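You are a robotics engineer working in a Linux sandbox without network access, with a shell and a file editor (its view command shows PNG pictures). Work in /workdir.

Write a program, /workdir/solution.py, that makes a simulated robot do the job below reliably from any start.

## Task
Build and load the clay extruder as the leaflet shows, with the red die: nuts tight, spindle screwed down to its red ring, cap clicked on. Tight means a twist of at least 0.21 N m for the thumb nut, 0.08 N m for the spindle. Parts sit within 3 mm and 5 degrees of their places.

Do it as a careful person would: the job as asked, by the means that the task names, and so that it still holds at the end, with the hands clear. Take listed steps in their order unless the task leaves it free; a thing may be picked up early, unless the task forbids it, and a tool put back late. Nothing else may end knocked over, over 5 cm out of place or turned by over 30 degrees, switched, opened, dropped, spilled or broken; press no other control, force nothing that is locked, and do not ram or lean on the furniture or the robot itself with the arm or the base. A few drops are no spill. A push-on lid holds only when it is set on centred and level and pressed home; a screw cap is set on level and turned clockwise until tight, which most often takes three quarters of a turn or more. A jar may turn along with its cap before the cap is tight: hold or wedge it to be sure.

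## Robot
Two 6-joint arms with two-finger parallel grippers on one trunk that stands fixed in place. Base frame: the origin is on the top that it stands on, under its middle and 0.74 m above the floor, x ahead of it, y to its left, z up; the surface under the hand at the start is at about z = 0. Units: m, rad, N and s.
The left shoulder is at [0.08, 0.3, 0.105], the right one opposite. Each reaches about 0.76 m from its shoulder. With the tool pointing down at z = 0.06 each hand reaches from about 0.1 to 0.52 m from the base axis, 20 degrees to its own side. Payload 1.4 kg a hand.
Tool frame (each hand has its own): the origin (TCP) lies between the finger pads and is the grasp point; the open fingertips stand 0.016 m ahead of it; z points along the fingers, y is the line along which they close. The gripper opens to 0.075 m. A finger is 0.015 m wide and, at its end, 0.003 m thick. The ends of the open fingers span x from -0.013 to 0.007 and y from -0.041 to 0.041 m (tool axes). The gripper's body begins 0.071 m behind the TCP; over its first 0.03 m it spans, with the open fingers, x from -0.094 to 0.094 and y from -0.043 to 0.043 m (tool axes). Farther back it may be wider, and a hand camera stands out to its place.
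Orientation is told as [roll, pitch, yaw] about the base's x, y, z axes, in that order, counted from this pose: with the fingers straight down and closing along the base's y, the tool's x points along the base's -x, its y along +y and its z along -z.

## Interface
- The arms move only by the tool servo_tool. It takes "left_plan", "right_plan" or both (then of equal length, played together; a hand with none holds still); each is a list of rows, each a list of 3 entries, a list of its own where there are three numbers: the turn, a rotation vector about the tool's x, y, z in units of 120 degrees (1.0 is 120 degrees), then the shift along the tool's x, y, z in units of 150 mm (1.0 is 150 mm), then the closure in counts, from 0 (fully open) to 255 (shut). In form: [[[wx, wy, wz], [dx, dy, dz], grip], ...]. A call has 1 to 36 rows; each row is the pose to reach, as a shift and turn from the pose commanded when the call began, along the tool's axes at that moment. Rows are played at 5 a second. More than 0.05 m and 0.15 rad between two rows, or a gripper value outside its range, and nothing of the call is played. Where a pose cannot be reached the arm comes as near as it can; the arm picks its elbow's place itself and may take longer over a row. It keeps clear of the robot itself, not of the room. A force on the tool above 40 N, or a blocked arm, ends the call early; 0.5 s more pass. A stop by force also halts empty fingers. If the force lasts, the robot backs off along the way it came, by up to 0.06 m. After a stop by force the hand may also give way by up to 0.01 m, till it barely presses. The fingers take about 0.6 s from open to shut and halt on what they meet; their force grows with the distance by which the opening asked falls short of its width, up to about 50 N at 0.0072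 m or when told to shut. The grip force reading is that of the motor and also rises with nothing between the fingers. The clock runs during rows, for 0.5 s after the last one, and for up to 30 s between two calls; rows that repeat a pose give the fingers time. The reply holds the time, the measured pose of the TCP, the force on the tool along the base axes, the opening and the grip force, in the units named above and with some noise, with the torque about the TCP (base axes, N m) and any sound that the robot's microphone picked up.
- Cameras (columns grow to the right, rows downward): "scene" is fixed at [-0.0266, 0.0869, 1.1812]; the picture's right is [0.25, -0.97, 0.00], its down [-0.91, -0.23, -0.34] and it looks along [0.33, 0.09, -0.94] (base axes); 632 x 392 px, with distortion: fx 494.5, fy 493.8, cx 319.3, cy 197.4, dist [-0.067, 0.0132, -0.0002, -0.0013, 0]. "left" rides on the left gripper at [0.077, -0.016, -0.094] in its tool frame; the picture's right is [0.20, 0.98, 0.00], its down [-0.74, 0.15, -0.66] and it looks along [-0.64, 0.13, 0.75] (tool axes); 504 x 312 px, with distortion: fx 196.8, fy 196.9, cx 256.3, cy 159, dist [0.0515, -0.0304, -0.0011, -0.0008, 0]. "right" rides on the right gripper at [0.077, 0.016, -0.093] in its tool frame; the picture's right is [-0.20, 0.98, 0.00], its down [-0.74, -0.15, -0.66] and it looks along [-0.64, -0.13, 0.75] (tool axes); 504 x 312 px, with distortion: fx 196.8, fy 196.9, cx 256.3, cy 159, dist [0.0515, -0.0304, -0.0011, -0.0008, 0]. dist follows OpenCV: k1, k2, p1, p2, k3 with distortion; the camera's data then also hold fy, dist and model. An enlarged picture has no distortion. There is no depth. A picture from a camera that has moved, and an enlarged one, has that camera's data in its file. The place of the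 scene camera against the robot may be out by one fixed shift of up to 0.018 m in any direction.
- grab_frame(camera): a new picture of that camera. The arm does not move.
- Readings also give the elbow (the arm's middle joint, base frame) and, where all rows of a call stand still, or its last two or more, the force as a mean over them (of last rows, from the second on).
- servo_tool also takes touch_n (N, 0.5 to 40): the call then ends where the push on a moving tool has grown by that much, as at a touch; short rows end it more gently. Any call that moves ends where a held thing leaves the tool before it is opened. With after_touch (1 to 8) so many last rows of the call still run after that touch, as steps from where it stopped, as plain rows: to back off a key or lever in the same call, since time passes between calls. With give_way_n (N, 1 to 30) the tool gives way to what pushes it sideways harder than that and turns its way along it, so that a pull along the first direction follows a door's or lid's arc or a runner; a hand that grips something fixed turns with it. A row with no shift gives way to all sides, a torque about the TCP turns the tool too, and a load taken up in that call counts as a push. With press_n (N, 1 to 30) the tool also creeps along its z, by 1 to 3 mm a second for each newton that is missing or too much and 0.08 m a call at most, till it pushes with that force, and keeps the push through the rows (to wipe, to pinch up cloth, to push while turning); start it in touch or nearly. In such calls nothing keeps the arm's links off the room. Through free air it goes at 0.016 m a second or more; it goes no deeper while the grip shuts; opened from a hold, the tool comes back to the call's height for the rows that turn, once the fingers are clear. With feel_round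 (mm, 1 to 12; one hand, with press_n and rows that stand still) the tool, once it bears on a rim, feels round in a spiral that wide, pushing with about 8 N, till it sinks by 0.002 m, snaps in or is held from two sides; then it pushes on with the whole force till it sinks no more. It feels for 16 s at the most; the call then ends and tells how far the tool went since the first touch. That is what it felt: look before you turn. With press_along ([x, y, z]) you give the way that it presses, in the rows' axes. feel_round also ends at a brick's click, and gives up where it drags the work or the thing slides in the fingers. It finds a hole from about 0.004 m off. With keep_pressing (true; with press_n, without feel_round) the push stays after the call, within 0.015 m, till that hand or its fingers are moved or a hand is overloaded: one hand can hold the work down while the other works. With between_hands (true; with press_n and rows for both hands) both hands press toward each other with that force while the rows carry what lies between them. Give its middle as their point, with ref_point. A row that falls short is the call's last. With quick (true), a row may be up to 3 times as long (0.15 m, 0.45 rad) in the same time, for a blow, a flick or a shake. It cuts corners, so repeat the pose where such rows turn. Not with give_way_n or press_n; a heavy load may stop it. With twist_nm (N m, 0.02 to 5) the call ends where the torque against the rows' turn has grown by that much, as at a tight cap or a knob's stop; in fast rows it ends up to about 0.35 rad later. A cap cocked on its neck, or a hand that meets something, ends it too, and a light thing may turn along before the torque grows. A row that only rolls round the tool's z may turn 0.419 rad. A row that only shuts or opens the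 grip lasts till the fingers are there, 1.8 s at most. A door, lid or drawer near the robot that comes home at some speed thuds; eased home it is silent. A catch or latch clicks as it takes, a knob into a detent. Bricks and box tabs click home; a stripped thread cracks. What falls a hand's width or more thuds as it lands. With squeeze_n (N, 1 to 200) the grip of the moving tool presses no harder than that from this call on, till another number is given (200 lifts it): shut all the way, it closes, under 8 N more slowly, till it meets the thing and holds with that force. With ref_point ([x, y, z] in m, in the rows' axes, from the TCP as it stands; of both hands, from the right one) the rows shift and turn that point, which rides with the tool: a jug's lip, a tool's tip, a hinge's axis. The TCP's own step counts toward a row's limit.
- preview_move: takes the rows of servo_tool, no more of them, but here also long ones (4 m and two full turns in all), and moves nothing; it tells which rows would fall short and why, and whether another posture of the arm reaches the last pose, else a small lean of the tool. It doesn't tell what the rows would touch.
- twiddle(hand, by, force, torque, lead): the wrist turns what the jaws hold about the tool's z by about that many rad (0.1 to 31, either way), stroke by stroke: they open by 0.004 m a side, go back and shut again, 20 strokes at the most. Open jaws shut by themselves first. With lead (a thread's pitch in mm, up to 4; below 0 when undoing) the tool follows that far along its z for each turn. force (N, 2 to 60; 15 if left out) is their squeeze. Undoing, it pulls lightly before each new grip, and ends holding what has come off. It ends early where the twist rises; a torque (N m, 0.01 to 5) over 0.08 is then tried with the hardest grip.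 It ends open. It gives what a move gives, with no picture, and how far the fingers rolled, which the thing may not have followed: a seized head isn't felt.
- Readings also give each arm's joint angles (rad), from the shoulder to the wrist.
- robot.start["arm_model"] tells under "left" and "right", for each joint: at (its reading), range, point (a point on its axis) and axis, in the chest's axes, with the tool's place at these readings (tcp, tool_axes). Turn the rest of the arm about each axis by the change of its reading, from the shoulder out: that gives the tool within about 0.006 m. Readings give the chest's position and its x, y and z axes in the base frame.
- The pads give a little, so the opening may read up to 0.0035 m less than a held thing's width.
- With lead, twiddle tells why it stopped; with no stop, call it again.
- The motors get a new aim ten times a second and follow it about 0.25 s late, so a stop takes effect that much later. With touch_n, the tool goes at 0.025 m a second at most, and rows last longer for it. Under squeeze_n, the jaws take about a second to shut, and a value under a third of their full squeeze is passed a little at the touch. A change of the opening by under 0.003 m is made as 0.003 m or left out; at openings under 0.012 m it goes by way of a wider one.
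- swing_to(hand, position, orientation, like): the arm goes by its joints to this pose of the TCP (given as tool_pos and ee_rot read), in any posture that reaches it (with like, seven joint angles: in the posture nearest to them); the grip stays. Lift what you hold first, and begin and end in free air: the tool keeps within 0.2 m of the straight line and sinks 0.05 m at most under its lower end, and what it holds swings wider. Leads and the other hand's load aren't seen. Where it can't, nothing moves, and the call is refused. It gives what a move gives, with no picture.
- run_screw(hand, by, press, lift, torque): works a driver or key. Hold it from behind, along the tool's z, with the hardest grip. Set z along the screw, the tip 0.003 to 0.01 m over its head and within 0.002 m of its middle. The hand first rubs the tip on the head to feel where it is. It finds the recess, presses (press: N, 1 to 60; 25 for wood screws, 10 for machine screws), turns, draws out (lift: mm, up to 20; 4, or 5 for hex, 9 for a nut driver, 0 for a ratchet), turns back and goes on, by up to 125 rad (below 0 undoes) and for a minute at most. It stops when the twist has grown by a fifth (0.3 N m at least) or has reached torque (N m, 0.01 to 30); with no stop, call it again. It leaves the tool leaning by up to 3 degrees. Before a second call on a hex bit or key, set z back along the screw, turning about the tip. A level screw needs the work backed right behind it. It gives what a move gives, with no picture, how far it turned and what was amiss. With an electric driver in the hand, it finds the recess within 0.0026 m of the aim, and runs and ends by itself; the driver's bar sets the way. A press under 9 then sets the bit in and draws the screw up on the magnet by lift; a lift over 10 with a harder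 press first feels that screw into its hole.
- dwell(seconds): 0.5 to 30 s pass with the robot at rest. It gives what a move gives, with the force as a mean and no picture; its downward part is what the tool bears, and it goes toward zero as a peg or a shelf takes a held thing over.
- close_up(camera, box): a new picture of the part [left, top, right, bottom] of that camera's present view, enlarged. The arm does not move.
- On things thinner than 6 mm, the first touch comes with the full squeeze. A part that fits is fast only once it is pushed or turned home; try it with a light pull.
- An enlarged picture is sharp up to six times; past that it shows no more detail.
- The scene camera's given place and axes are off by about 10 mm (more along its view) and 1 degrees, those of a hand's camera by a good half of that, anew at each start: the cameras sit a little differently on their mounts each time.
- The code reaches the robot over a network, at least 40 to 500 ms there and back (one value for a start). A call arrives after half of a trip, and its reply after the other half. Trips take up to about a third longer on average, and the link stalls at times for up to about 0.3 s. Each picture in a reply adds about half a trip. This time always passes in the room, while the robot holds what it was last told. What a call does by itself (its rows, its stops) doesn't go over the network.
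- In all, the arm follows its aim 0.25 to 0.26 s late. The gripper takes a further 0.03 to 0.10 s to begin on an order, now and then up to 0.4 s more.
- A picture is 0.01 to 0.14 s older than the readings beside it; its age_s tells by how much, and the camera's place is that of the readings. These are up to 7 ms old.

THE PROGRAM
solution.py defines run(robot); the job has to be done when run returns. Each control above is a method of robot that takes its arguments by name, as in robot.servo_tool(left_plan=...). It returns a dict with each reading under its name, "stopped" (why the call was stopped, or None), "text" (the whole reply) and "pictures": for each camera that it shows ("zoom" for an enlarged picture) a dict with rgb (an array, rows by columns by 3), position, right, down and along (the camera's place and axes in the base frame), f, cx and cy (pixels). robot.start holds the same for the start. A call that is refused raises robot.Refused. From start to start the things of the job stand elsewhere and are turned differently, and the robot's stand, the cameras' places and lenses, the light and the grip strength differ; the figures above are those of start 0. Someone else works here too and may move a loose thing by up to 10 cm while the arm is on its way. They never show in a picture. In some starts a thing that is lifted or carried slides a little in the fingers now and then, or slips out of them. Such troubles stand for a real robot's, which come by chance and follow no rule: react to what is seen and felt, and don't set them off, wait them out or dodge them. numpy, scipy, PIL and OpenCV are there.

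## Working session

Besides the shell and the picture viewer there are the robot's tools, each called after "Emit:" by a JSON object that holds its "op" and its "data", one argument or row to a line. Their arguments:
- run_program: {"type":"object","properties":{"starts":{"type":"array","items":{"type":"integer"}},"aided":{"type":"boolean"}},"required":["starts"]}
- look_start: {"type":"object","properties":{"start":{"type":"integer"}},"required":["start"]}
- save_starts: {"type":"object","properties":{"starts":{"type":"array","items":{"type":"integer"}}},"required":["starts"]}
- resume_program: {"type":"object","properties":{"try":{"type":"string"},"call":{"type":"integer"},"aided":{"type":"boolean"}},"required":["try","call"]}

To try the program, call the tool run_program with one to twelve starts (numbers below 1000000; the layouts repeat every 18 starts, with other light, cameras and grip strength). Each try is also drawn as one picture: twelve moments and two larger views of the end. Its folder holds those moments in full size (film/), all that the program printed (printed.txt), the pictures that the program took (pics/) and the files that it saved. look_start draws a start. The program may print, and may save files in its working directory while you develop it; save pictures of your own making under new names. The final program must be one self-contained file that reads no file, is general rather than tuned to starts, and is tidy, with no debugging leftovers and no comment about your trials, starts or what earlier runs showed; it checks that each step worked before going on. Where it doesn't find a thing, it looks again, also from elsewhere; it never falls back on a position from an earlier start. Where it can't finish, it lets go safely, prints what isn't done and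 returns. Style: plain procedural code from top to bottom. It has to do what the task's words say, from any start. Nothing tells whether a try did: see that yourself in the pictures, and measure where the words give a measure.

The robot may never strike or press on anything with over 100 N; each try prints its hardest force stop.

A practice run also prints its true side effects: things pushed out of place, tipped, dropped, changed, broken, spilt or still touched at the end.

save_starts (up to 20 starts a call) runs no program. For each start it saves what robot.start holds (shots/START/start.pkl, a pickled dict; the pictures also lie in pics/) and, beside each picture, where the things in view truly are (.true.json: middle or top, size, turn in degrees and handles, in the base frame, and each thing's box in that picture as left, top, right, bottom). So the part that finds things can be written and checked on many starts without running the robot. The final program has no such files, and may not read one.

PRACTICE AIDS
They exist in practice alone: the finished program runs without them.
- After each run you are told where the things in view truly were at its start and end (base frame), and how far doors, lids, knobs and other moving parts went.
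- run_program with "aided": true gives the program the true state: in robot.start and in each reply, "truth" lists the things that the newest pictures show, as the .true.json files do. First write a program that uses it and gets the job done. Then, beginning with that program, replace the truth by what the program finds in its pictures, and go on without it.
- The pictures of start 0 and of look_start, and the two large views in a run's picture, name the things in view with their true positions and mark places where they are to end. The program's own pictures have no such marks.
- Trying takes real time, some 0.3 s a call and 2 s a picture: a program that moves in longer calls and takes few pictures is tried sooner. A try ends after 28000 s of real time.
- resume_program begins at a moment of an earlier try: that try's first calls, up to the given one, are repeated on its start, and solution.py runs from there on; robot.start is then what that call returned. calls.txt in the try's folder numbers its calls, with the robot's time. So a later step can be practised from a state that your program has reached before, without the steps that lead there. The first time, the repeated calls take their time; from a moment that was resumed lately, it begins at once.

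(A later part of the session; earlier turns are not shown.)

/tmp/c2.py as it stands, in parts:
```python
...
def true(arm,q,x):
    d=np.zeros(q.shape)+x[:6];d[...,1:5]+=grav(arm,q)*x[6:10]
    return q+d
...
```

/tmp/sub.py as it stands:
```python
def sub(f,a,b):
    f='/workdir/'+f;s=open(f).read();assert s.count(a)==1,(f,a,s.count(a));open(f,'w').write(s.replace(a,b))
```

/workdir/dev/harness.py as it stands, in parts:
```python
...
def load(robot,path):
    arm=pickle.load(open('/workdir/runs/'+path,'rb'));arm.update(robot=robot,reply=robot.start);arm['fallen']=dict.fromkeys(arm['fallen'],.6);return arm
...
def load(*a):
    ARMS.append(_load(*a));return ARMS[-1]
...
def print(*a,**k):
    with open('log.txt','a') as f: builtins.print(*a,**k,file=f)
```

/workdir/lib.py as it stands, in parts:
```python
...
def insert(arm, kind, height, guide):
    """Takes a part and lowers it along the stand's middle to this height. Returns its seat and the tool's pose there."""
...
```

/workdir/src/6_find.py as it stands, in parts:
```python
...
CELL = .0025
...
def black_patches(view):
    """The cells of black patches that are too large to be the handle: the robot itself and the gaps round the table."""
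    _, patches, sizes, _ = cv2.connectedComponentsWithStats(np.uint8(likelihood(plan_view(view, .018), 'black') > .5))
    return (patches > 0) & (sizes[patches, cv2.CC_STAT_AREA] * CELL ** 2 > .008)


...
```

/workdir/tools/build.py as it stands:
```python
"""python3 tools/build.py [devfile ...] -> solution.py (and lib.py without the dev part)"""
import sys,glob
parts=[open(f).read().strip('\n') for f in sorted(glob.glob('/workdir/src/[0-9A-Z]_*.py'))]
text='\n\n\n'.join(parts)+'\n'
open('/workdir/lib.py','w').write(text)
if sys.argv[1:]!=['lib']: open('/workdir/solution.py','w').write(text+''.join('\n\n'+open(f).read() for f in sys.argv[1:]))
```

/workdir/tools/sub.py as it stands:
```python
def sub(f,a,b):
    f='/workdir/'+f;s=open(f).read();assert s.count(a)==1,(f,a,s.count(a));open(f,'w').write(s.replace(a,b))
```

```bash
cd /workdir; python3 tools/build.py lib; cat dev/t6.py; python3 - <<'E'
import pickle,sys
sys.path.insert(0,'tools')
import numpy as np
for n in (1,2,3):
    s=pickle.load(open(f'runs/085_start2/state_{n:02d}.pkl','rb'))
    a=s if 'things' in s else s.get('arm',s)
    print(n,[(t['kind'],np.round(t['pose'][:3,3]*1000).tolist()) for t in a['things'] if t['kind'] in('handle',)])
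E
sed -n 1,12p runs/085_start2/calls.txt | cut -c1-150; grep -n "16[3-9]\.\|17[0-2]\." runs/085_start2/calls.txt | cut -c1-150
```

```text
_po=pick_out
def pick_out(arm,camera,view,kind,count):
    if camera=='scene' and kind=='stand': return
    _po(arm,camera,view,kind,count)
    if kind=='stand': print('stand by hand',camera,[(t['kind'],mm(t['pose']).round().tolist()) for t in arm['things']])
STEPS=STEPS[:2]
1 []
2 [('handle', [202.0, 252.0, 0.0])]
3 [('handle', [202.0, 252.0, 0.0])]
1 0.8 s swing_to
2 1.8 s swing_to
3 6.4 s servo_tool
4 10.9 s servo_tool
5 15.7 s servo_tool
6 20.5 s servo_tool
7 20.7 s close_up
8 21.7 s close_up
9 22.1 s close_up
10 22.6 s close_up
11 23.1 s close_up
12 23.4 s close_up
104:104 163.1 s close_up
105:105 165.4 s servo_tool
106:106 166.6 s dwell
107:107 166.8 s close_up
108:108 167.2 s close_up
109:109 167.7 s close_up
110:110 168.6 s close_up
```

```bash
cd /workdir; python3 - <<'E'
import sys,json,glob
sys.path.insert(0,'tools')
from sub import sub
for f in glob.glob('shots/2/**/*scene*.true.json',recursive=True):
    t=json.load(open(f))
    t=t if isinstance(t,list) else t.get('things',t)
    for x in t:
        if 'handle' in json.dumps(x)[:60]: print(x)
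sub('src/6_find.py','''    """The cells of black patches that are too large to be the handle: the robot itself and the gaps round the table."""''','''    """The cells at black patches that are too large to be the handle: the robot itself and the gaps round the table."""''')
sub('src/6_find.py','''    return (patches > 0) & (sizes[patches, cv2.CC_STAT_AREA] * CELL ** 2 > .008)''','''    return cv2.dilate(np.uint8((patches > 0) & (sizes[patches, cv2.CC_STAT_AREA] * CELL ** 2 > .008)), np.ones((7, 7))) > 0''')
E
python3 tools/build.py && python3 -c "import solution" && wc -l solution.py && awk 'length>130' solution.py | head; python3 -m pyflakes solution.py 2>/dev/null | head; cp -r src old/src_086; cp solution.py old/solution_086.py
```

```text
{'name': 'wing handle', 'centre': [0.195, 0.252, 0.009], 'size': [0.124, 0.028, 0.018], 'yaw': 11.0, 'tilt': 0, 'foot_top_z': [0.0, 0.018], 'box': [340, 196, 361, 232]}
2066 solution.py
```

Emit:
{"op": "run_program", "data": {
  "starts": [132,133,134,135,136,137,138,139,140,141,142,143]
}}

```text
start 132: the program ran to its end; ended at 3117 s after 1576 calls; force stops 0; side effects: none; picture: runs/086_start132/film.png
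truly, at the start (base frame, m): strap die middle [0.099, 0.466, 0.008], turned 156.0 degrees; extruder barrel middle [0.491, 0.329, 0.043], turned 177.0 degrees; clay slug middle [0.394, 0.632, 0.015], turned -59.0 degrees; clay slug middle [0.488, 0.572, 0.015], turned 80.0 degrees; piston middle [0.433, 0.501, 0.018], turned -159.0 degrees; crosshead middle [0.104, 0.117, 0.007], turned 132.0 degrees; wing handle middle [0.217, 0.324, 0.009], turned 25.0 degrees; thumb nut middle [0.468, 0.189, 0.008], turned -18.0 degrees; thumb nut middle [0.282, 0.038, 0.008], turned -96.0 degrees; spindle middle [0.502, 0.058, 0.013], turned -73.0 degrees; lock cap middle [0.173, 0.217, 0.009], turned 27.0 degrees; coil die middle [0.265, 0.61, 0.008], turned -70.0 degrees; long ware board middle [0.48, -0.2, 0.006], turned -88.0 degrees; star die middle [0.255, 0.43, 0.008], turned -70.0 degrees; bagged clay middle [0.45, 0.85, 0.043], turned -94.0 degrees; spindle block middle [0.425, 0.1, 0.017], turned -90.0 degrees
truly, at the end (base frame, m): strap die middle [0.36, 0.3, 0.06], turned 90.0 degrees; extruder barrel middle [0.359, 0.3, 0.105], turned -179.0 degrees; clay slug middle [0.361, 0.3, 0.113], turned -106.0 degrees; clay slug middle [0.358, 0.303, 0.083], turned 47.0 degrees; piston middle [0.358, 0.3, 0.146], turned 170.0 degrees; crosshead middle [0.361, 0.3, 0.174], turned 90.0 degrees; wing handle middle [0.362, 0.3, 0.248], turned 90.0 degrees; thumb nut middle [0.36, 0.356, 0.189], turned -114.0 degrees; thumb nut middle [0.36, 0.244, 0.189], turned -171.0 degrees; spindle middle [0.361, 0.3, 0.215], turned -116.0 degrees; lock cap middle [0.361, 0.3, 0.266], turned 117.0 degrees; star die middle [0.255, 0.43, 0.008], turned -70.0 degrees; coil die middle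 [0.265, 0.61, 0.008], turned -70.0 degrees
Setback: the nut does not go in.
Setback: the nut does not go in.
The extruder is built and loaded.

start 133: the program ran to its end; ended at 2435 s after 948 calls; force stops 0; side effects: none; picture: runs/086_start133/film.png
truly, at the start (base frame, m): strap die middle [0.232, 0.298, 0.008], turned -24.0 degrees; extruder barrel middle [0.149, 0.429, 0.043], turned 46.0 degrees; clay slug middle [0.473, 0.282, 0.015], turned -59.0 degrees; clay slug middle [0.362, 0.603, 0.015], turned -4.0 degrees; piston middle [0.463, 0.561, 0.018], turned 74.0 degrees; crosshead middle [0.158, 0.078, 0.007], turned -6.0 degrees; wing handle middle [0.207, 0.179, 0.009], turned -36.0 degrees; thumb nut middle [0.464, 0.361, 0.008], turned 102.0 degrees; thumb nut middle [0.311, 0.169, 0.008], turned 78.0 degrees; spindle middle [0.524, 0.174, 0.013], turned 5.0 degrees; lock cap middle [0.274, 0.073, 0.009], turned 115.0 degrees; long ware board middle [0.48, -0.2, 0.006], turned -88.0 degrees; star die middle [0.255, 0.43, 0.008], turned -70.0 degrees; spindle block middle [0.425, 0.1, 0.017], turned -90.0 degrees; leaflet middle [0.636, 0.525, 0.133], turned -89.0 degrees; coil die middle [0.265, 0.61, 0.008], turned -70.0 degrees
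truly, at the end (base frame, m): strap die middle [0.359, 0.3, 0.06], turned 90.0 degrees; extruder barrel middle [0.359, 0.299, 0.105], turned -43.0 degrees; clay slug middle [0.359, 0.302, 0.113], turned -83.0 degrees; clay slug middle [0.359, 0.298, 0.083], turned -54.0 degrees; piston middle [0.359, 0.299, 0.146], turned 45.0 degrees; crosshead middle [0.36, 0.299, 0.174], turned 90.0 degrees; wing handle middle [0.361, 0.299, 0.248], turned -90.0 degrees; thumb nut middle [0.36, 0.356, 0.189], turned 53.0 degrees; thumb nut middle [0.36, 0.244, 0.189], turned 121.0 degrees; spindle middle [0.36, 0.299, 0.215], turned 172.0 degrees; lock cap middle [0.36, 0.299, 0.266], turned 159.0 degrees; star die middle [0.255, 0.43, 0.008], turned -70.0 degrees; coil die middle [0.265, 0.61, 0.008], turned -70.0 degrees
Setback: the spindle is no longer between the fingers.
The extruder is built and loaded.

start 134: the program ran to its end; ended at 2063 s after 837 calls; force stops 0; side effects: none; picture: runs/086_start134/film.png
truly, at the start (base frame, m): strap die middle [0.366, 0.607, 0.008], turned -117.0 degrees; extruder barrel middle [0.493, 0.566, 0.043], turned -167.0 degrees; clay slug middle [0.293, 0.481, 0.015], turned 83.0 degrees; clay slug middle [0.437, 0.286, 0.015], turned 17.0 degrees; piston middle [0.438, 0.392, 0.018], turned -81.0 degrees; crosshead middle [0.506, 0.175, 0.007], turned 50.0 degrees; wing handle middle [0.204, 0.23, 0.009], turned 149.0 degrees; thumb nut middle [0.508, 0.281, 0.008], turned -8.0 degrees; thumb nut middle [0.277, -0.058, 0.008], turned -113.0 degrees; spindle middle [0.408, 0.131, 0.012], turned -73.0 degrees; lock cap middle [0.213, 0.149, 0.009], turned -32.0 degrees; coil die middle [0.265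, 0.56, 0.008], turned -70.0 degrees; long ware board middle [0.48, -0.25, 0.006], turned -88.0 degrees; star die middle [0.255, 0.38, 0.008], turned -70.0 degrees; bagged clay middle [0.45, 0.8, 0.043], turned -94.0 degrees; spindle block middle [0.425, 0.05, 0.017], turned -90.0 degrees
truly, at the end (base frame, m): strap die middle [0.36, 0.25, 0.06], turned 90.0 degrees; extruder barrel middle [0.36, 0.25, 0.105], turned 163.0 degrees; clay slug middle [0.36, 0.25, 0.113], turned 23.0 degrees; clay slug middle [0.362, 0.251, 0.083], turned -63.0 degrees; piston middle [0.36, 0.25, 0.146], turned -111.0 degrees; crosshead middle [0.36, 0.25, 0.174], turned -90.0 degrees; wing handle middle [0.36, 0.25, 0.248], turned -90.0 degrees; thumb nut middle [0.36, 0.306, 0.189], turned -31.0 degrees; thumb nut middle [0.36, 0.194, 0.189], turned -50.0 degrees; spindle middle [0.36, 0.25, 0.215], turned -105.0 degrees; lock cap middle [0.36, 0.25, 0.266], turned 42.0 degrees; coil die middle [0.265, 0.56, 0.008], turned -70.0 degrees; star die middle [0.255, 0.38, 0.008], turned -70.0 degrees
The extruder is built and loaded.

start 135: the program ran to its end; ended at 2076 s after 845 calls; force stops 0; side effects: none; picture: runs/086_start135/film.png
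truly, at the start (base frame, m): strap die middle [0.128, -0.181, 0.008], turned -101.0 degrees; extruder barrel middle [0.46, -0.029, 0.043], turned -121.0 degrees; clay slug middle [0.387, -0.328, 0.015], turned -174.0 degrees; clay slug middle [0.483, -0.123, 0.015], turned 48.0 degrees; piston middle [0.492, 0.104, 0.018], turned 69.0 degrees; crosshead middle [0.243, -0.415, 0.007], turned -177.0 degrees; wing handle middle [0.25, -0.334, 0.009], turned -173.0 degrees; thumb nut middle [0.306, -0.519, 0.008], turned 103.0 degrees; thumb nut middle [0.194, -0.527, 0.008], turned -15.0 degrees; spindle middle [0.535, -0.468, 0.012], turned 82.0 degrees; lock cap middle [0.462, -0.245, 0.009], turned 155.0 degrees; bagged clay middle [0.45, 0.35, 0.043], turned -94.0 degrees; coil die middle [0.265, 0.11, 0.008], turned -70.0 degrees; spindle block middle [0.425, -0.4, 0.017], turned -90.0 degrees; leaflet middle [0.649, 0.008, 0.133], turned -88.0 degrees; long ware board middle [0.48, -0.7, 0.006], turned -88.0 degrees
truly, at the end (base frame, m): extruder barrel middle [0.36, -0.2, 0.105], turned -150.0 degrees; piston middle [0.361, -0.2, 0.146], turned 38.0 degrees; crosshead middle [0.36, -0.201, 0.174], turned -90.0 degrees; wing handle middle [0.361, -0.201, 0.248], turned 91.0 degrees; thumb nut middle [0.36, -0.144, 0.189], turned -146.0 degrees; thumb nut middle [0.36, -0.256, 0.189], turned 81.0 degrees; spindle middle [0.36, -0.201, 0.215], turned -127.0 degrees; lock cap middle [0.361, -0.201, 0.266], turned 95.0 degrees; spindle block middle [0.425, -0.4, 0.017], turned -90.0 degrees
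The extruder is built and loaded.

start 136: the program ran to its end; ended at 2039 s after 852 calls; force stops 0; side effects: none; picture: runs/086_start136/film.png
truly, at the start (base frame, m): strap die middle [0.427, 0.037, 0.008], turned -159.0 degrees; extruder barrel middle [0.166, -0.13, 0.043], turned 178.0 degrees; clay slug middle [0.508, -0.246, 0.015], turned 98.0 degrees; clay slug middle [0.489, -0.065, 0.015], turned -128.0 degrees; piston middle [0.351, 0.129, 0.018], turned 11.0 degrees; crosshead middle [0.17, -0.511, 0.007], turned 109.0 degrees; wing handle middle [0.197, -0.241, 0.009], turned 7.0 degrees; thumb nut middle [0.349, -0.545, 0.008], turned -34.0 degrees; thumb nut middle [0.328, -0.388, 0.008], turned -54.0 degrees; spindle middle [0.234, -0.353, 0.012], turned -60.0 degrees; lock cap middle [0.278, -0.522, 0.009], turned 124.0 degrees; bagged clay middle [0.45, 0.35, 0.043], turned -94.0 degrees; spindle block middle [0.425, -0.4, 0.017], turned -90.0 degrees; coil die middle [0.265, 0.11, 0.008], turned -70.0 degrees; star die middle [0.255, -0.07, 0.008], turned -70.0 degrees; leaflet middle [0.652, 0.021, 0.133], turned -93.0 degrees
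truly, at the end (base frame, m): strap die middle [0.36, -0.2, 0.06], turned -89.0 degrees; extruder barrel middle [0.36, -0.2, 0.105], turned 120.0 degrees; piston middle [0.36, -0.199, 0.146], turned -33.0 degrees; crosshead middle [0.36, -0.2, 0.174], turned -90.0 degrees; wing handle middle [0.361, -0.199, 0.248], turned 90.0 degrees; thumb nut middle [0.36, -0.144, 0.189], turned 43.0 degrees; thumb nut middle [0.36, -0.256, 0.189], turned -9.0 degrees; spindle middle [0.36, -0.2, 0.215], turned -113.0 degrees; lock cap middle [0.36, -0.2, 0.266], turned -174.0 degrees; spindle block middle [0.425, -0.4, 0.017], turned -90.0 degrees
The extruder is built and loaded.

start 137: the program ran to its end; ended at 2070 s after 941 calls; force stops 0; side effects: none; picture: runs/086_start137/film.png
truly, at the start (base frame, m): strap die middle [0.397, 0.634, 0.008], turned 106.0 degrees; extruder barrel middle [0.451, 0.451, 0.043], turned 35.0 degrees; clay slug middle [0.358, 0.188, 0.015], turned -84.0 degrees; clay slug middle [0.144, 0.447, 0.015], turned -115.0 degrees; piston middle [0.446, 0.344, 0.018], turned 48.0 degrees; crosshead middle [0.525, 0.215, 0.007], turned -164.0 degrees; wing handle middle [0.268, 0.262, 0.009], turned -116.0 degrees; thumb nut middle [0.338, 0.125, 0.008], turned -62.0 degrees; thumb nut middle [0.239, 0.126, 0.008], turned -156.0 degrees; spindle middle [0.09, 0.077, 0.012], turned 126.0 degrees; lock cap middle [0.415, 0.169, 0.009], turned -12.0 degrees; long ware board middle [0.48, -0.2, 0.006], turned -88.0 degrees; spindle block middle [0.425, 0.1, 0.017], turned -90.0 degrees; star die middle [0.255, 0.43, 0.008], turned -70.0 degrees; leaflet middle [0.634, 0.529, 0.133], turned -97.0 degrees; coil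 die middle [0.265, 0.61, 0.008], turned -70.0 degrees
truly, at the end (base frame, m): strap die middle [0.36, 0.3, 0.06], turned 90.0 degrees; extruder barrel middle [0.359, 0.3, 0.105], turned 21.0 degrees; clay slug middle [0.36, 0.301, 0.083], turned -144.0 degrees; piston middle [0.359, 0.3, 0.146], turned 94.0 degrees; crosshead middle [0.361, 0.3, 0.174], turned -90.0 degrees; wing handle middle [0.361, 0.301, 0.248], turned 90.0 degrees; thumb nut middle [0.36, 0.356, 0.189], turned -2.0 degrees; thumb nut middle [0.36, 0.244, 0.189], turned -89.0 degrees; spindle middle [0.361, 0.3, 0.215], turned -112.0 degrees; lock cap middle [0.361, 0.3, 0.266], turned -12.0 degrees; star die middle [0.255, 0.43, 0.008], turned -70.0 degrees
The extruder is built and loaded.

start 138: the program ran to its end; ended at 1943 s after 806 calls; force stops 0; side effects: none; picture: runs/086_start138/film.png
truly, at the start (base frame, m): strap die middle [0.483, -0.017, 0.008], turned 48.0 degrees; extruder barrel middle [0.484, -0.222, 0.043], turned 3.0 degrees; clay slug middle [0.147, -0.166, 0.015], turned -173.0 degrees; clay slug middle [0.378, 0.034, 0.015], turned -164.0 degrees; piston middle [0.458, 0.12, 0.018], turned 149.0 degrees; crosshead middle [0.319, -0.527, 0.007], turned 155.0 degrees; wing handle middle [0.175, 0.039, 0.009], turned 176.0 degrees; thumb nut middle [0.316, -0.358, 0.008], turned 152.0 degrees; thumb nut middle [0.171, -0.427, 0.008], turned 63.0 degrees; spindle middle [0.201, -0.301, 0.012], turned -112.0 degrees; lock cap middle [0.222, -0.43, 0.009], turned 137.0 degrees; bagged clay middle [0.45, 0.35, 0.043], turned -94.0 degrees; coil die middle [0.265, 0.11, 0.008], turned -70.0 degrees; spindle block middle [0.425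, -0.4, 0.017], turned -90.0 degrees; long ware board middle [0.48, -0.7, 0.006], turned -88.0 degrees; leaflet middle [0.656, -0.023, 0.133], turned -92.0 degrees
truly, at the end (base frame, m): strap die middle [0.36, -0.2, 0.06], turned 90.0 degrees; extruder barrel middle [0.36, -0.201, 0.105], turned 3.0 degrees; clay slug middle [0.361, -0.2, 0.083], turned 163.0 degrees; piston middle [0.36, -0.2, 0.146], turned 119.0 degrees; crosshead middle [0.361, -0.201, 0.174], turned -90.0 degrees; wing handle middle [0.361, -0.201, 0.248], turned 90.0 degrees; thumb nut middle [0.36, -0.256, 0.189], turned -134.0 degrees; thumb nut middle [0.36, -0.144, 0.189], turned -159.0 degrees; spindle middle [0.361, -0.201, 0.215], turned -118.0 degrees; lock cap middle [0.361, -0.201, 0.266], turned -147.0 degrees; spindle block middle [0.425, -0.4, 0.017], turned -90.0 degrees
Setback: the fingers have missed the die.
The extruder is built and loaded.

start 139: the program ran to its end; ended at 2207 s after 990 calls; force stops 0; side effects: none; picture: runs/086_start139/film.png
truly, at the start (base frame, m): strap die middle [0.241, 0.348, 0.008], turned -4.0 degrees; extruder barrel middle [0.394, 0.666, 0.043], turned -133.0 degrees; clay slug middle [0.38, 0.538, 0.015], turned 82.0 degrees; clay slug middle [0.48, 0.632, 0.015], turned 43.0 degrees; piston middle [0.456, 0.398, 0.018], turned 176.0 degrees; crosshead middle [0.255, 0.127, 0.007], turned -85.0 degrees; wing handle middle [0.118, 0.48, 0.009], turned -70.0 degrees; thumb nut middle [0.178, 0.063, 0.008], turned -169.0 degrees; thumb nut middle [0.333, 0.139, 0.008], turned 141.0 degrees; spindle middle [0.188, 0.282, 0.013], turned 177.0 degrees; lock cap middle [0.168, 0.175, 0.009], turned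 130.0 degrees; coil die middle [0.265, 0.61, 0.008], turned -70.0 degrees; long ware board middle [0.48, -0.2, 0.006], turned -88.0 degrees; star die middle [0.255, 0.43, 0.008], turned -70.0 degrees; bagged clay middle [0.45, 0.85, 0.043], turned -94.0 degrees; spindle block middle [0.425, 0.1, 0.017], turned -90.0 degrees
truly, at the end (base frame, m): strap die middle [0.359, 0.3, 0.06], turned -90.0 degrees; extruder barrel middle [0.359, 0.3, 0.105], turned -178.0 degrees; clay slug middle [0.358, 0.301, 0.113], turned 5.0 degrees; piston middle [0.359, 0.299, 0.146], turned -168.0 degrees; crosshead middle [0.359, 0.3, 0.174], turned -90.0 degrees; wing handle middle [0.36, 0.3, 0.248], turned -90.0 degrees; thumb nut middle [0.36, 0.356, 0.189], turned -91.0 degrees; thumb nut middle [0.36, 0.244, 0.189], turned -170.0 degrees; spindle middle [0.359, 0.3, 0.215], turned -147.0 degrees; lock cap middle [0.359, 0.3, 0.266], turned 130.0 degrees; star die middle [0.255, 0.43, 0.008], turned -70.0 degrees; coil die middle [0.265, 0.61, 0.008], turned -70.0 degrees
Setback: the crosshead goes in askew.
The extruder is built and loaded.

start 140: the program ran to its end; ended at 2149 s after 883 calls; force stops 0; side effects: none; picture: runs/086_start140/film.png
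truly, at the start (base frame, m): strap die middle [0.107, 0.486, 0.008], turned 138.0 degrees; extruder barrel middle [0.448, 0.677, 0.043], turned 93.0 degrees; clay slug middle [0.442, 0.433, 0.015], turned 99.0 degrees; clay slug middle [0.167, 0.4, 0.015], turned 68.0 degrees; piston middle [0.38, 0.533, 0.018], turned -66.0 degrees; crosshead middle [0.52, 0.183, 0.007], turned 68.0 degrees; wing handle middle [0.199, 0.187, 0.009], turned -178.0 degrees; thumb nut middle [0.389, -0.023, 0.008], turned -86.0 degrees; thumb nut middle [0.348, 0.145, 0.008], turned 101.0 degrees; spindle middle [0.308, 0.067, 0.012], turned -148.0 degrees; lock cap middle [0.202, 0.089, 0.009], turned -104.0 degrees; coil die middle [0.265, 0.61, 0.008], turned -70.0 degrees; long ware board middle [0.48, -0.2, 0.006], turned -88.0 degrees; star die middle [0.255, 0.43, 0.008], turned -70.0 degrees; bagged clay middle [0.45, 0.85, 0.043], turned -94.0 degrees; spindle block middle [0.425, 0.1, 0.017], turned -90.0 degrees
truly, at the end (base frame, m): extruder barrel middle [0.359, 0.3, 0.105], turned 64.0 degrees; clay slug middle [0.36, 0.3, 0.113], turned -24.0 degrees; piston middle [0.359, 0.3, 0.146], turned -96.0 degrees; crosshead middle [0.36, 0.299, 0.174], turned -90.0 degrees; wing handle middle [0.361, 0.299, 0.248], turned 90.0 degrees; thumb nut middle [0.36, 0.356, 0.189], turned 6.0 degrees; thumb nut middle [0.36, 0.244, 0.189], turned 141.0 degrees; spindle middle [0.36, 0.299, 0.215], turned -133.0 degrees; lock cap middle [0.36, 0.299, 0.266], turned -28.0 degrees; star die middle [0.255, 0.43, 0.008], turned -70.0 degrees; coil die middle [0.265, 0.61, 0.008], turned -70.0 degrees
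The extruder is built and loaded.

start 141: the program ran to its end; ended at 2069 s after 866 calls; force stops 0; side effects: none; picture: runs/086_start141/film.png
truly, at the start (base frame, m): strap die middle [0.363, -0.001, 0.008], turned -88.0 degrees; extruder barrel middle [0.376, 0.085, 0.043], turned 176.0 degrees; clay slug middle [0.148, -0.104, 0.015], turned 0.0 degrees; clay slug middle [0.13, 0.008, 0.015], turned 66.0 degrees; piston middle [0.48, -0.135, 0.018], turned -110.0 degrees; crosshead middle [0.52, -0.318, 0.007], turned 167.0 degrees; wing handle middle [0.216, -0.223, 0.009], turned 107.0 degrees; thumb nut middle [0.268, 0.005, 0.008], turned -78.0 degrees; thumb nut middle [0.513, -0.231, 0.008], turned -116.0 degrees; spindle middle [0.28, -0.458, 0.013], turned 111.0 degrees; lock cap middle [0.205, -0.407, 0.009], turned -134.0 degrees; bagged clay middle [0.45, 0.35, 0.043], turned -94.0 degrees; coil die middle [0.265, 0.11, 0.008], turned -70.0 degrees; spindle block middle [0.425, -0.4, 0.017], turned -90.0 degrees; leaflet middle [0.652, 0.024, 0.133], turned -93.0 degrees; long ware board middle [0.48, -0.7, 0.006], turned -88.0 degrees
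truly, at the end (base frame, m): strap die middle [0.36, -0.201, 0.06], turned -90.0 degrees; extruder barrel middle [0.36, -0.201, 0.105], turned 130.0 degrees; piston middle [0.36, -0.2, 0.146], turned -80.0 degrees; crosshead middle [0.36, -0.2, 0.174], turned -91.0 degrees; wing handle middle [0.36, -0.2, 0.248], turned -90.0 degrees; thumb nut middle [0.36, -0.256, 0.189], turned -103.0 degrees; thumb nut middle [0.36, -0.144, 0.189], turned -110.0 degrees; spindle middle [0.36, -0.2, 0.215], turned -77.0 degrees; lock cap middle [0.36, -0.2, 0.266], turned -45.0 degrees; spindle block middle [0.425, -0.4, 0.017], turned -90.0 degrees
The extruder is built and loaded.

start 142: the program ran to its end; ended at 2130 s after 818 calls; force stops 0; side effects: none; picture: runs/086_start142/film.png
truly, at the start (base frame, m): strap die middle [0.353, -0.037, 0.008], turned 9.0 degrees; extruder barrel middle [0.461, -0.154, 0.043], turned 165.0 degrees; clay slug middle [0.332, -0.458, 0.015], turned -102.0 degrees; clay slug middle [0.408, 0.035, 0.015], turned 102.0 degrees; piston middle [0.133, -0.186, 0.018], turned 85.0 degrees; crosshead middle [0.292, -0.571, 0.007], turned 22.0 degrees; wing handle middle [0.209, -0.339, 0.009], turned -149.0 degrees; thumb nut middle [0.597, -0.413, 0.008], turned -58.0 degrees; thumb nut middle [0.495, -0.413, 0.008], turned 63.0 degrees; spindle middle [0.176, -0.473, 0.012], turned -167.0 degrees; lock cap middle [0.476, -0.29, 0.009], turned 135.0 degrees; bagged clay middle [0.45, 0.25, 0.043], turned -94.0 degrees; spindle block middle [0.425, -0.5, 0.017], turned -90.0 degrees; coil die middle [0.265, 0.01, 0.008], turned -70.0 degrees; star die middle [0.255, -0.17, 0.008], turned -70.0 degrees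; long ware board middle [0.48, -0.8, 0.006], turned -88.0 degrees
truly, at the end (base frame, m): strap die middle [0.361, -0.3, 0.06], turned -90.0 degrees; extruder barrel middle [0.36, -0.3, 0.105], turned 151.0 degrees; clay slug middle [0.359, -0.301, 0.083], turned 52.0 degrees; piston middle [0.36, -0.3, 0.146], turned 71.0 degrees; crosshead middle [0.361, -0.3, 0.174], turned -90.0 degrees; wing handle middle [0.361, -0.3, 0.248], turned 90.0 degrees; thumb nut middle [0.36, -0.356, 0.189], turned -21.0 degrees; thumb nut middle [0.36, -0.244, 0.189], turned 94.0 degrees; spindle middle [0.361, -0.3, 0.215], turned -110.0 degrees; lock cap middle [0.361, -0.3, 0.266], turned 62.0 degrees; spindle block middle [0.425, -0.5, 0.017], turned -90.0 degrees
The extruder is built and loaded.

start 143: the program ran to its end; ended at 2167 s after 943 calls; force stops 0; side effects: none; picture: runs/086_start143/film.png
truly, at the start (base frame, m): strap die middle [0.134, 0.418, 0.008], turned -53.0 degrees; extruder barrel middle [0.504, 0.22, 0.043], turned -106.0 degrees; clay slug middle [0.359, 0.462, 0.015], turned -89.0 degrees; clay slug middle [0.434, 0.475, 0.015], turned -86.0 degrees; piston middle [0.445, 0.547, 0.018], turned -118.0 degrees; crosshead middle [0.248, 0.038, 0.007], turned 41.0 degrees; wing handle middle [0.257, 0.213, 0.009], turned 58.0 degrees; thumb nut middle [0.438, 0.01, 0.008], turned -85.0 degrees; thumb nut middle [0.151, 0.226, 0.008], turned -152.0 degrees; spindle middle [0.452, 0.3, 0.014], turned -177.0 degrees; lock cap middle [0.38, 0.001, 0.009], turned 115.0 degrees; coil die middle [0.265, 0.61, 0.008], turned -70.0 degrees; long ware board middle [0.48, -0.2, 0.006], turned -88.0 degrees; star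 die middle [0.255, 0.43, 0.008], turned -70.0 degrees; bagged clay middle [0.45, 0.85, 0.043], turned -94.0 degrees; spindle block middle [0.425, 0.1, 0.017], turned -90.0 degrees
truly, at the end (base frame, m): strap die middle [0.359, 0.3, 0.06], turned -89.0 degrees; extruder barrel middle [0.359, 0.3, 0.105], turned -107.0 degrees; clay slug middle [0.359, 0.299, 0.113], turned -123.0 degrees; piston middle [0.359, 0.301, 0.146], turned -149.0 degrees; crosshead middle [0.36, 0.299, 0.174], turned 91.0 degrees; wing handle middle [0.361, 0.299, 0.248], turned -90.0 degrees; thumb nut middle [0.36, 0.244, 0.189], turned -32.0 degrees; thumb nut middle [0.36, 0.356, 0.189], turned -124.0 degrees; spindle middle [0.36, 0.299, 0.215], turned -129.0 degrees; lock cap middle [0.36, 0.299, 0.266], turned 158.0 degrees; star die middle [0.255, 0.43, 0.008], turned -70.0 degrees; coil die middle [0.265, 0.61, 0.008], turned -70.0 degrees
The extruder is built and loaded.
```

View /workdir/runs/086_start132/film.png

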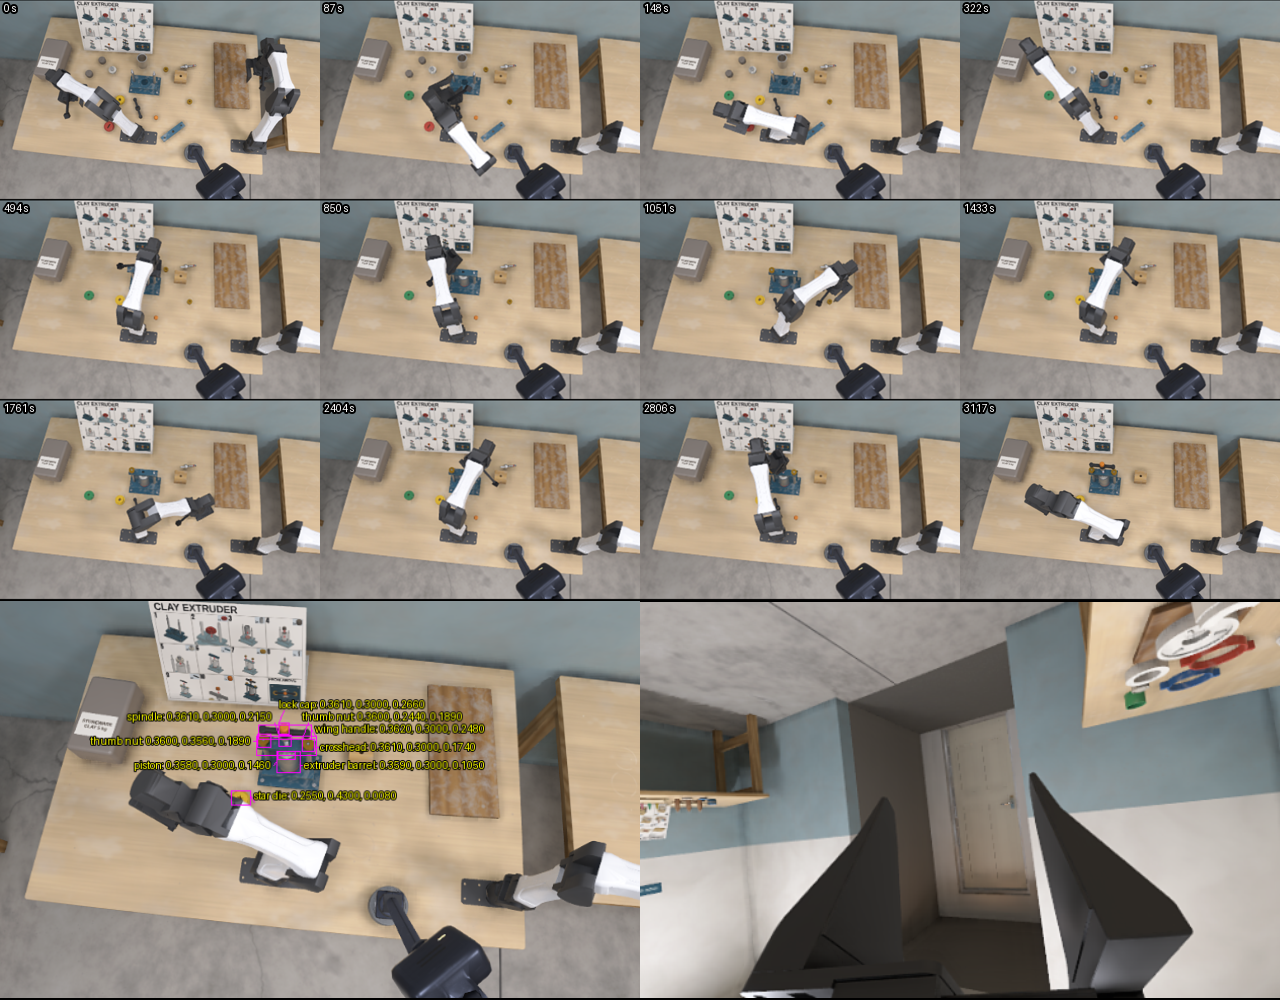

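```bash
cd /workdir; cat src/2_shapes.py; cat src/B_screw.py; ls runs/086_start132
```

```text
# ---------------------------------------------------------------- shapes

COLOURS = dict(table=(190, 165, 125), red=(182, 74, 58), steel=(150, 146, 140), mirror=(140, 126, 106),
               clay=(125, 116, 104), white=(200, 193, 175), blue=(60, 90, 101), black=(60, 60, 58),
               brass=(150, 112, 33), orange=(215, 125, 55), hole=(70, 60, 48), finger=(50, 48, 45),
               green=(55, 140, 80), yellow=(215, 180, 50), wood=(175, 135, 85))


def solid(colour, points, radius=0.):
    """A convex solid. For clearances it counts as its bounding box with corners of that radius."""
    points = np.array(points, float) / 1000
    hull, low, high = ConvexHull(points), points.min(0), points.max(0)
    return dict(colour=colour, points=points[hull.vertices], planes=np.unique(hull.equations.round(6), axis=0),
                middle=(low + high) / 2, half=(high - low) / 2, radius=radius / 1000)


def lathe(colour, profile, x=0, y=0, sides=36, phase=0):
    """Solid of revolution from (radius, height) pairs."""
    angles = np.arange(sides) * 2 * np.pi / sides + phase
    return solid(colour, [(x + r * np.cos(a), y + r * np.sin(a), z) for r, z in profile for a in angles], max(profile)[0])


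def rod(colour, radius, low, high, x=0, y=0, bevel=0, foot=0):
    return lathe(colour, [(radius - foot, low), (radius, low + foot), (radius, high - bevel), (radius - bevel, high)], x, y)


def disc(colour, radius, height, x=0, y=0, sides=36, phase=0):
    return lathe(colour, [(radius, height - .1), (radius, height + .05)], x, y, sides, phase)


def slab(colour, half_x, half_y, low, high, bevel=0):
    return solid(colour, [(i * (half_x - cut), j * (half_y - cut), z) for i in (-1, 1) for j in (-1, 1)
                          for cut, z in ((0, low), (0, high - bevel), (bevel, high))])


def die_shape(colour):
    return [rod(colour, 28, 0, 10, bevel=1), rod(colour, 22.5, 10, 16, bevel=1.5)]


def post_shape(y):
    bolts = [disc('steel', 6.6, 11.7, x, y * 1.332, 6, np.pi / 6) for x in (-42, 42)]
    return [rod('blue', 11, 5.5, 39.5, 0, y), rod('mirror', 7.5, 50.3, 166.7, 0, y), disc('steel', 7.5, 166.7, 0, y),
            rod('steel', 4, 166.7, 196.7, 0, y, bevel=1.3), *bolts]


POST = .056
SHAPES = {
    'stand': [slab('blue', 55, 88, 0, 5.5), slab('blue', 37.8, 71.8, 39.5, 50.3)] + post_shape(56) + post_shape(-56),
    'die': die_shape('red'),
    'barrel': [rod('table', 28.5, 0, 84.9), disc('steel', 28.5, 85), disc('hole', 23.5, 85.05)],
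    'tipped barrel': [rod('steel', 28.5, 0, 85), disc('mirror', 28.5, 0), disc('mirror', 28.5, 85.05),
                      disc('steel', 23.8, -.1), disc('steel', 23.8, 85.15)],
    'slug': [rod('clay', 21, 0, 30, bevel=3, foot=3)],
    'piston': [rod('white', 22.6, 0, 18), rod('steel', 11, 18, 36, bevel=1.5)],
    'crosshead': [slab('blue', 73, 16, 0, 14, bevel=1), disc('hole', 6.2, 14)] + [disc('hole', 4.7, 14, x) for x in (-56, 56)],
    'nut': [rod('brass', 14.7, 4.5, 16), rod('brass', 8.5, 0, 4.5)],
    'spindle': [rod('steel', 6, 18, 58), rod('steel', 6, -1, 14, foot=1.5), rod('red', 6.1, 14, 18), rod('steel', 14, 58, 72),
                rod('steel', 6, 72, 91), rod('steel', 4, 91, 101, bevel=1)],
    'handle': [rod('black', 14, 0, 18), slab('black', 52, 5.8, 2.3, 16),
               rod('black', 9.9, 0, 18, -52, bevel=2, foot=2), rod('black', 9.9, 0, 18, 52, bevel=2, foot=2)],
    'cap': [rod('orange', 11, 0, 17, bevel=2.5)],
    'green die': die_shape('green'),
    'yellow die': die_shape('yellow'),
    'block': [slab('wood', 35, 35, 0, 34), disc('hole', 6.5, 34)],
    'bag': [slab('clay', 70, 120, 0, 85, bevel=10)],
    'leaflet': [slab('white', 4, 215, 0, 325)]}
MAST = [rod('black', 58, 0, 50), rod('black', 36, 0, 900)]
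FOOT = [rod('black', 48, -105, 45), rod('black', 68, -105, 18), slab('black', 43, 113, -105, -44)]
LINKS = ([rod('black', 30, -20, 290)], [solid('black', [(x, y, z) for x in (-20, 270) for y in (-28, 28) for z in (30, 90)])],
         [rod('black', 36, -140, 25)])  # upper arm, forearm and wrist
FINGER = [(16, -6, 6, 2.5), (-11, -28, 6, 7), (-50, -60, 5, 25), (-70, -90, 5, 25)]  # z, x from, x to, thickness
# A part that has fallen on its side counts as a kind of its own until it is stood up again.
TIPPED = {'tipped ' + kind: kind for kind in ('barrel', 'slug', 'piston', 'nut', 'cap')}
SHAPES = {**{tipped: SHAPES[kind] for tipped, kind in TIPPED.items()}, **SHAPES}
LYING = {kind: shift(z=height / 1000) @ spin(1, np.radians(tilt)) @ shift(z=-middle / 1000)
         for kind, height, tilt, middle in (
             ('spindle', 12.5, 82, 50.5), ('tipped barrel', 28.5, 90, 42.5), ('tipped slug', 21, 90, 15),
             ('tipped piston', 22.6, 90, 18), ('tipped nut', 14.7, 90, 8), ('tipped cap', 11, 90, 8.5))}
SYMMETRY = dict(dict.fromkeys(LYING, 2 * np.pi), stand=np.pi, crosshead=np.pi, handle=np.pi, block=np.pi / 2, bag=np.pi)


def upright(kind):
    return TIPPED.get(kind, kind)


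def corners(shape):
    return np.vstack([part['points'] for part in shape])


def middle_of(thing):
    points = corners(SHAPES[thing['kind']])
    return apply(thing['pose'], (points.min(0) + points.max(0)) / 2)


def height_of(kind):
    return corners(SHAPES[kind])[:, 2].max()


def hand_shape(gap):
    body = solid('finger', [(x, y, z) for x in (-94, 8) for y in (-55, 55) for z in (-101, -70)])
    return [body] + [solid('finger', [(x, side * (500 * gap + y), z) for z, low, high, thick in section for x in (low, high)
                                      for y in (.3, thick)]) for side in (-1, 1) for section in (FINGER[:2], FINGER[1:])]
# ---------------------------------------------------------------- screwing

# pitch (m), how far the part goes down its thread (m), the twist that ends a stroke (N m), squeeze (N)
THREADS = dict(nut=(.00125, .007, .35, 60), spindle=(.00175, .011, .27, 50))
TIGHT = dict(nut=.5, spindle=.35)  # the twist that the job asks, with room for the joints' friction (N m)


def stroke_yaws(arm, axis, grip):
    """The widest clear run of yaws through which the hand can turn the held part on this axis, clockwise."""
    yaws = np.radians(np.arange(120, -121, -4))
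    tools = axis @ spin(2, yaws) @ grip
    gap, depth = GRIPS[arm['held']['kind']][0] / 1000 + .012, THREADS[arm['held']['kind']][1]
    clear = ease(arm, np.stack([shift(z=z) @ tools for z in (.01, -.001 - depth)], 1), gap, in_the_way(arm)) > 0
    run = max(np.split(np.arange(len(yaws)), np.flatnonzero(~clear)), key=len)
    if len(run) < 12:
        raise Setback('there is no room to turn the hand')
    return yaws[run[clear[run]]]


def start_thread(arm, kind, seat, guide):
    """Takes a part, sets it on its thread above this seat and lists it there."""
    depth = THREADS[kind][1]
    axis = shift(*seat[:3, 3] + [0, 0, depth + .001])
    take(arm, kind, axis)
    fingers = inverse(arm['held']['pose'])[:3, 2]
    grip = grip_pose(kind, 0, np.arctan2(fingers[0], -fingers[2]))  # for each new grip, however the part slides in this one
    yaws = stroke_yaws(arm, axis, grip)
    goal = bring(arm, axis @ spin(2, yaws[0]), guide)
    lower(arm, goal)
    axis[2, 3] = (goal @ arm['held']['pose'])[2, 3] - .001
    arm['thread'] = list_seated(arm, kind, axis)
    arm['thread'].update(end=axis[2, 3] - depth, yaws=yaws, grip=grip)


def stroke(arm, thread):
    """Turns the held part down its thread. Returns the angle turned and why the stroke ended early, if it did."""
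    (pitch, _, twist, _), yaws = THREADS[thread['kind']], thread['yaws']
    poses = np.array([shift(z=pitch * (yaw - yaws[0]) / 2 / np.pi) @ thread['pose'] @ spin(2, yaw) for yaw in yaws])
    tools = [leaned(arm, tool, arm['held']['pose'][:3, 3]) for tool in poses @ inverse(arm['held']['pose'])]
    stopped = follow(arm, aims_for(arm, tools), push=1, twist_nm=twist)
    turned = yaws[0] - heading(tool_now(arm) @ arm['held']['pose'])
    thread['pose'][2, 3] = max(thread['pose'][2, 3] - pitch * turned / 2 / np.pi, thread['end'])
    return turned, stopped


def regrip(arm, thread):
    """Opens the fingers, brings the hand to where its strokes begin, from round or above the thread, and grips again."""
    kind, axis, grip, first = thread['kind'], thread['pose'], thread['grip'], thread['yaws'][0]
    start, gap = axis @ spin(2, first) @ grip, GRIPS[kind][0] / 1000 + .012
    if arm['held']:
        arm['held'] = None
        set_gap(arm, gap)
        follow(arm, aims_for(arm, axis @ spin(2, np.linspace(heading(tool_now(arm) @ inverse(grip)), first, 16)) @ grip))
    else:
        set_gap(arm, gap)
        travel(arm, joints_for(arm, leaned(arm, shift(z=hover_back(kind)) @ start)))
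        plumb(arm, start, hover_back(kind), 0)
    settle(arm, start, .0015)
    set_gap(arm, 0, squeeze_n=THREADS[kind][3])
    arm['held'] = dict(kind=kind, pose=inverse(grip))
    if is_holding(arm):
        return
    set_gap(arm, gap)
    rise(arm, hover_back(kind))
    if inspect(arm, thread, axis)['score'] > .6:
        arm['held'], thread['grip'] = None, shift(z=-.0015) @ grip
        raise Setback(f'the fingers have slid off the {kind}')
    forget(arm, thread)
    arm['thread'] = None
    raise Setback(f'the {kind} is not on its thread')


def is_tight(arm, thread):
    """Turns the held part slowly through a stroke and feels whether the twist rises well above what the job asks."""
    for aim in aims_for(arm, thread['pose'] @ spin(2, thread['yaws'][1::2]) @ thread['grip']):
        stopped = play(arm, [aim] * 3)
        if reading(arm, 'torque')[2] > TIGHT[thread['kind']]:
            return True
        if stopped:
            break
    return False


def screw_down(arm, thread):
    """Turns a part past the end of its thread by count, and on until it is felt to be tight."""
    turns, stops = (thread['pose'][2, 3] - thread['end']) / THREADS[thread['kind']][0], 0
    if not arm['held']:
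        regrip(arm, thread)
    while turns > -4:
        turned, stopped = stroke(arm, thread)
        turns, stops = turns - max(turned, .2) / 2 / np.pi, stops + 1 if stopped else 0
        regrip(arm, thread)
        if turns < -1 or stops > 3:
            if is_tight(arm, thread):
                return
            regrip(arm, thread)
    raise Setback(f'the {thread["kind"]} does not get tight')
calls.txt
film
film.png
pics
printed.txt
solution.py
```

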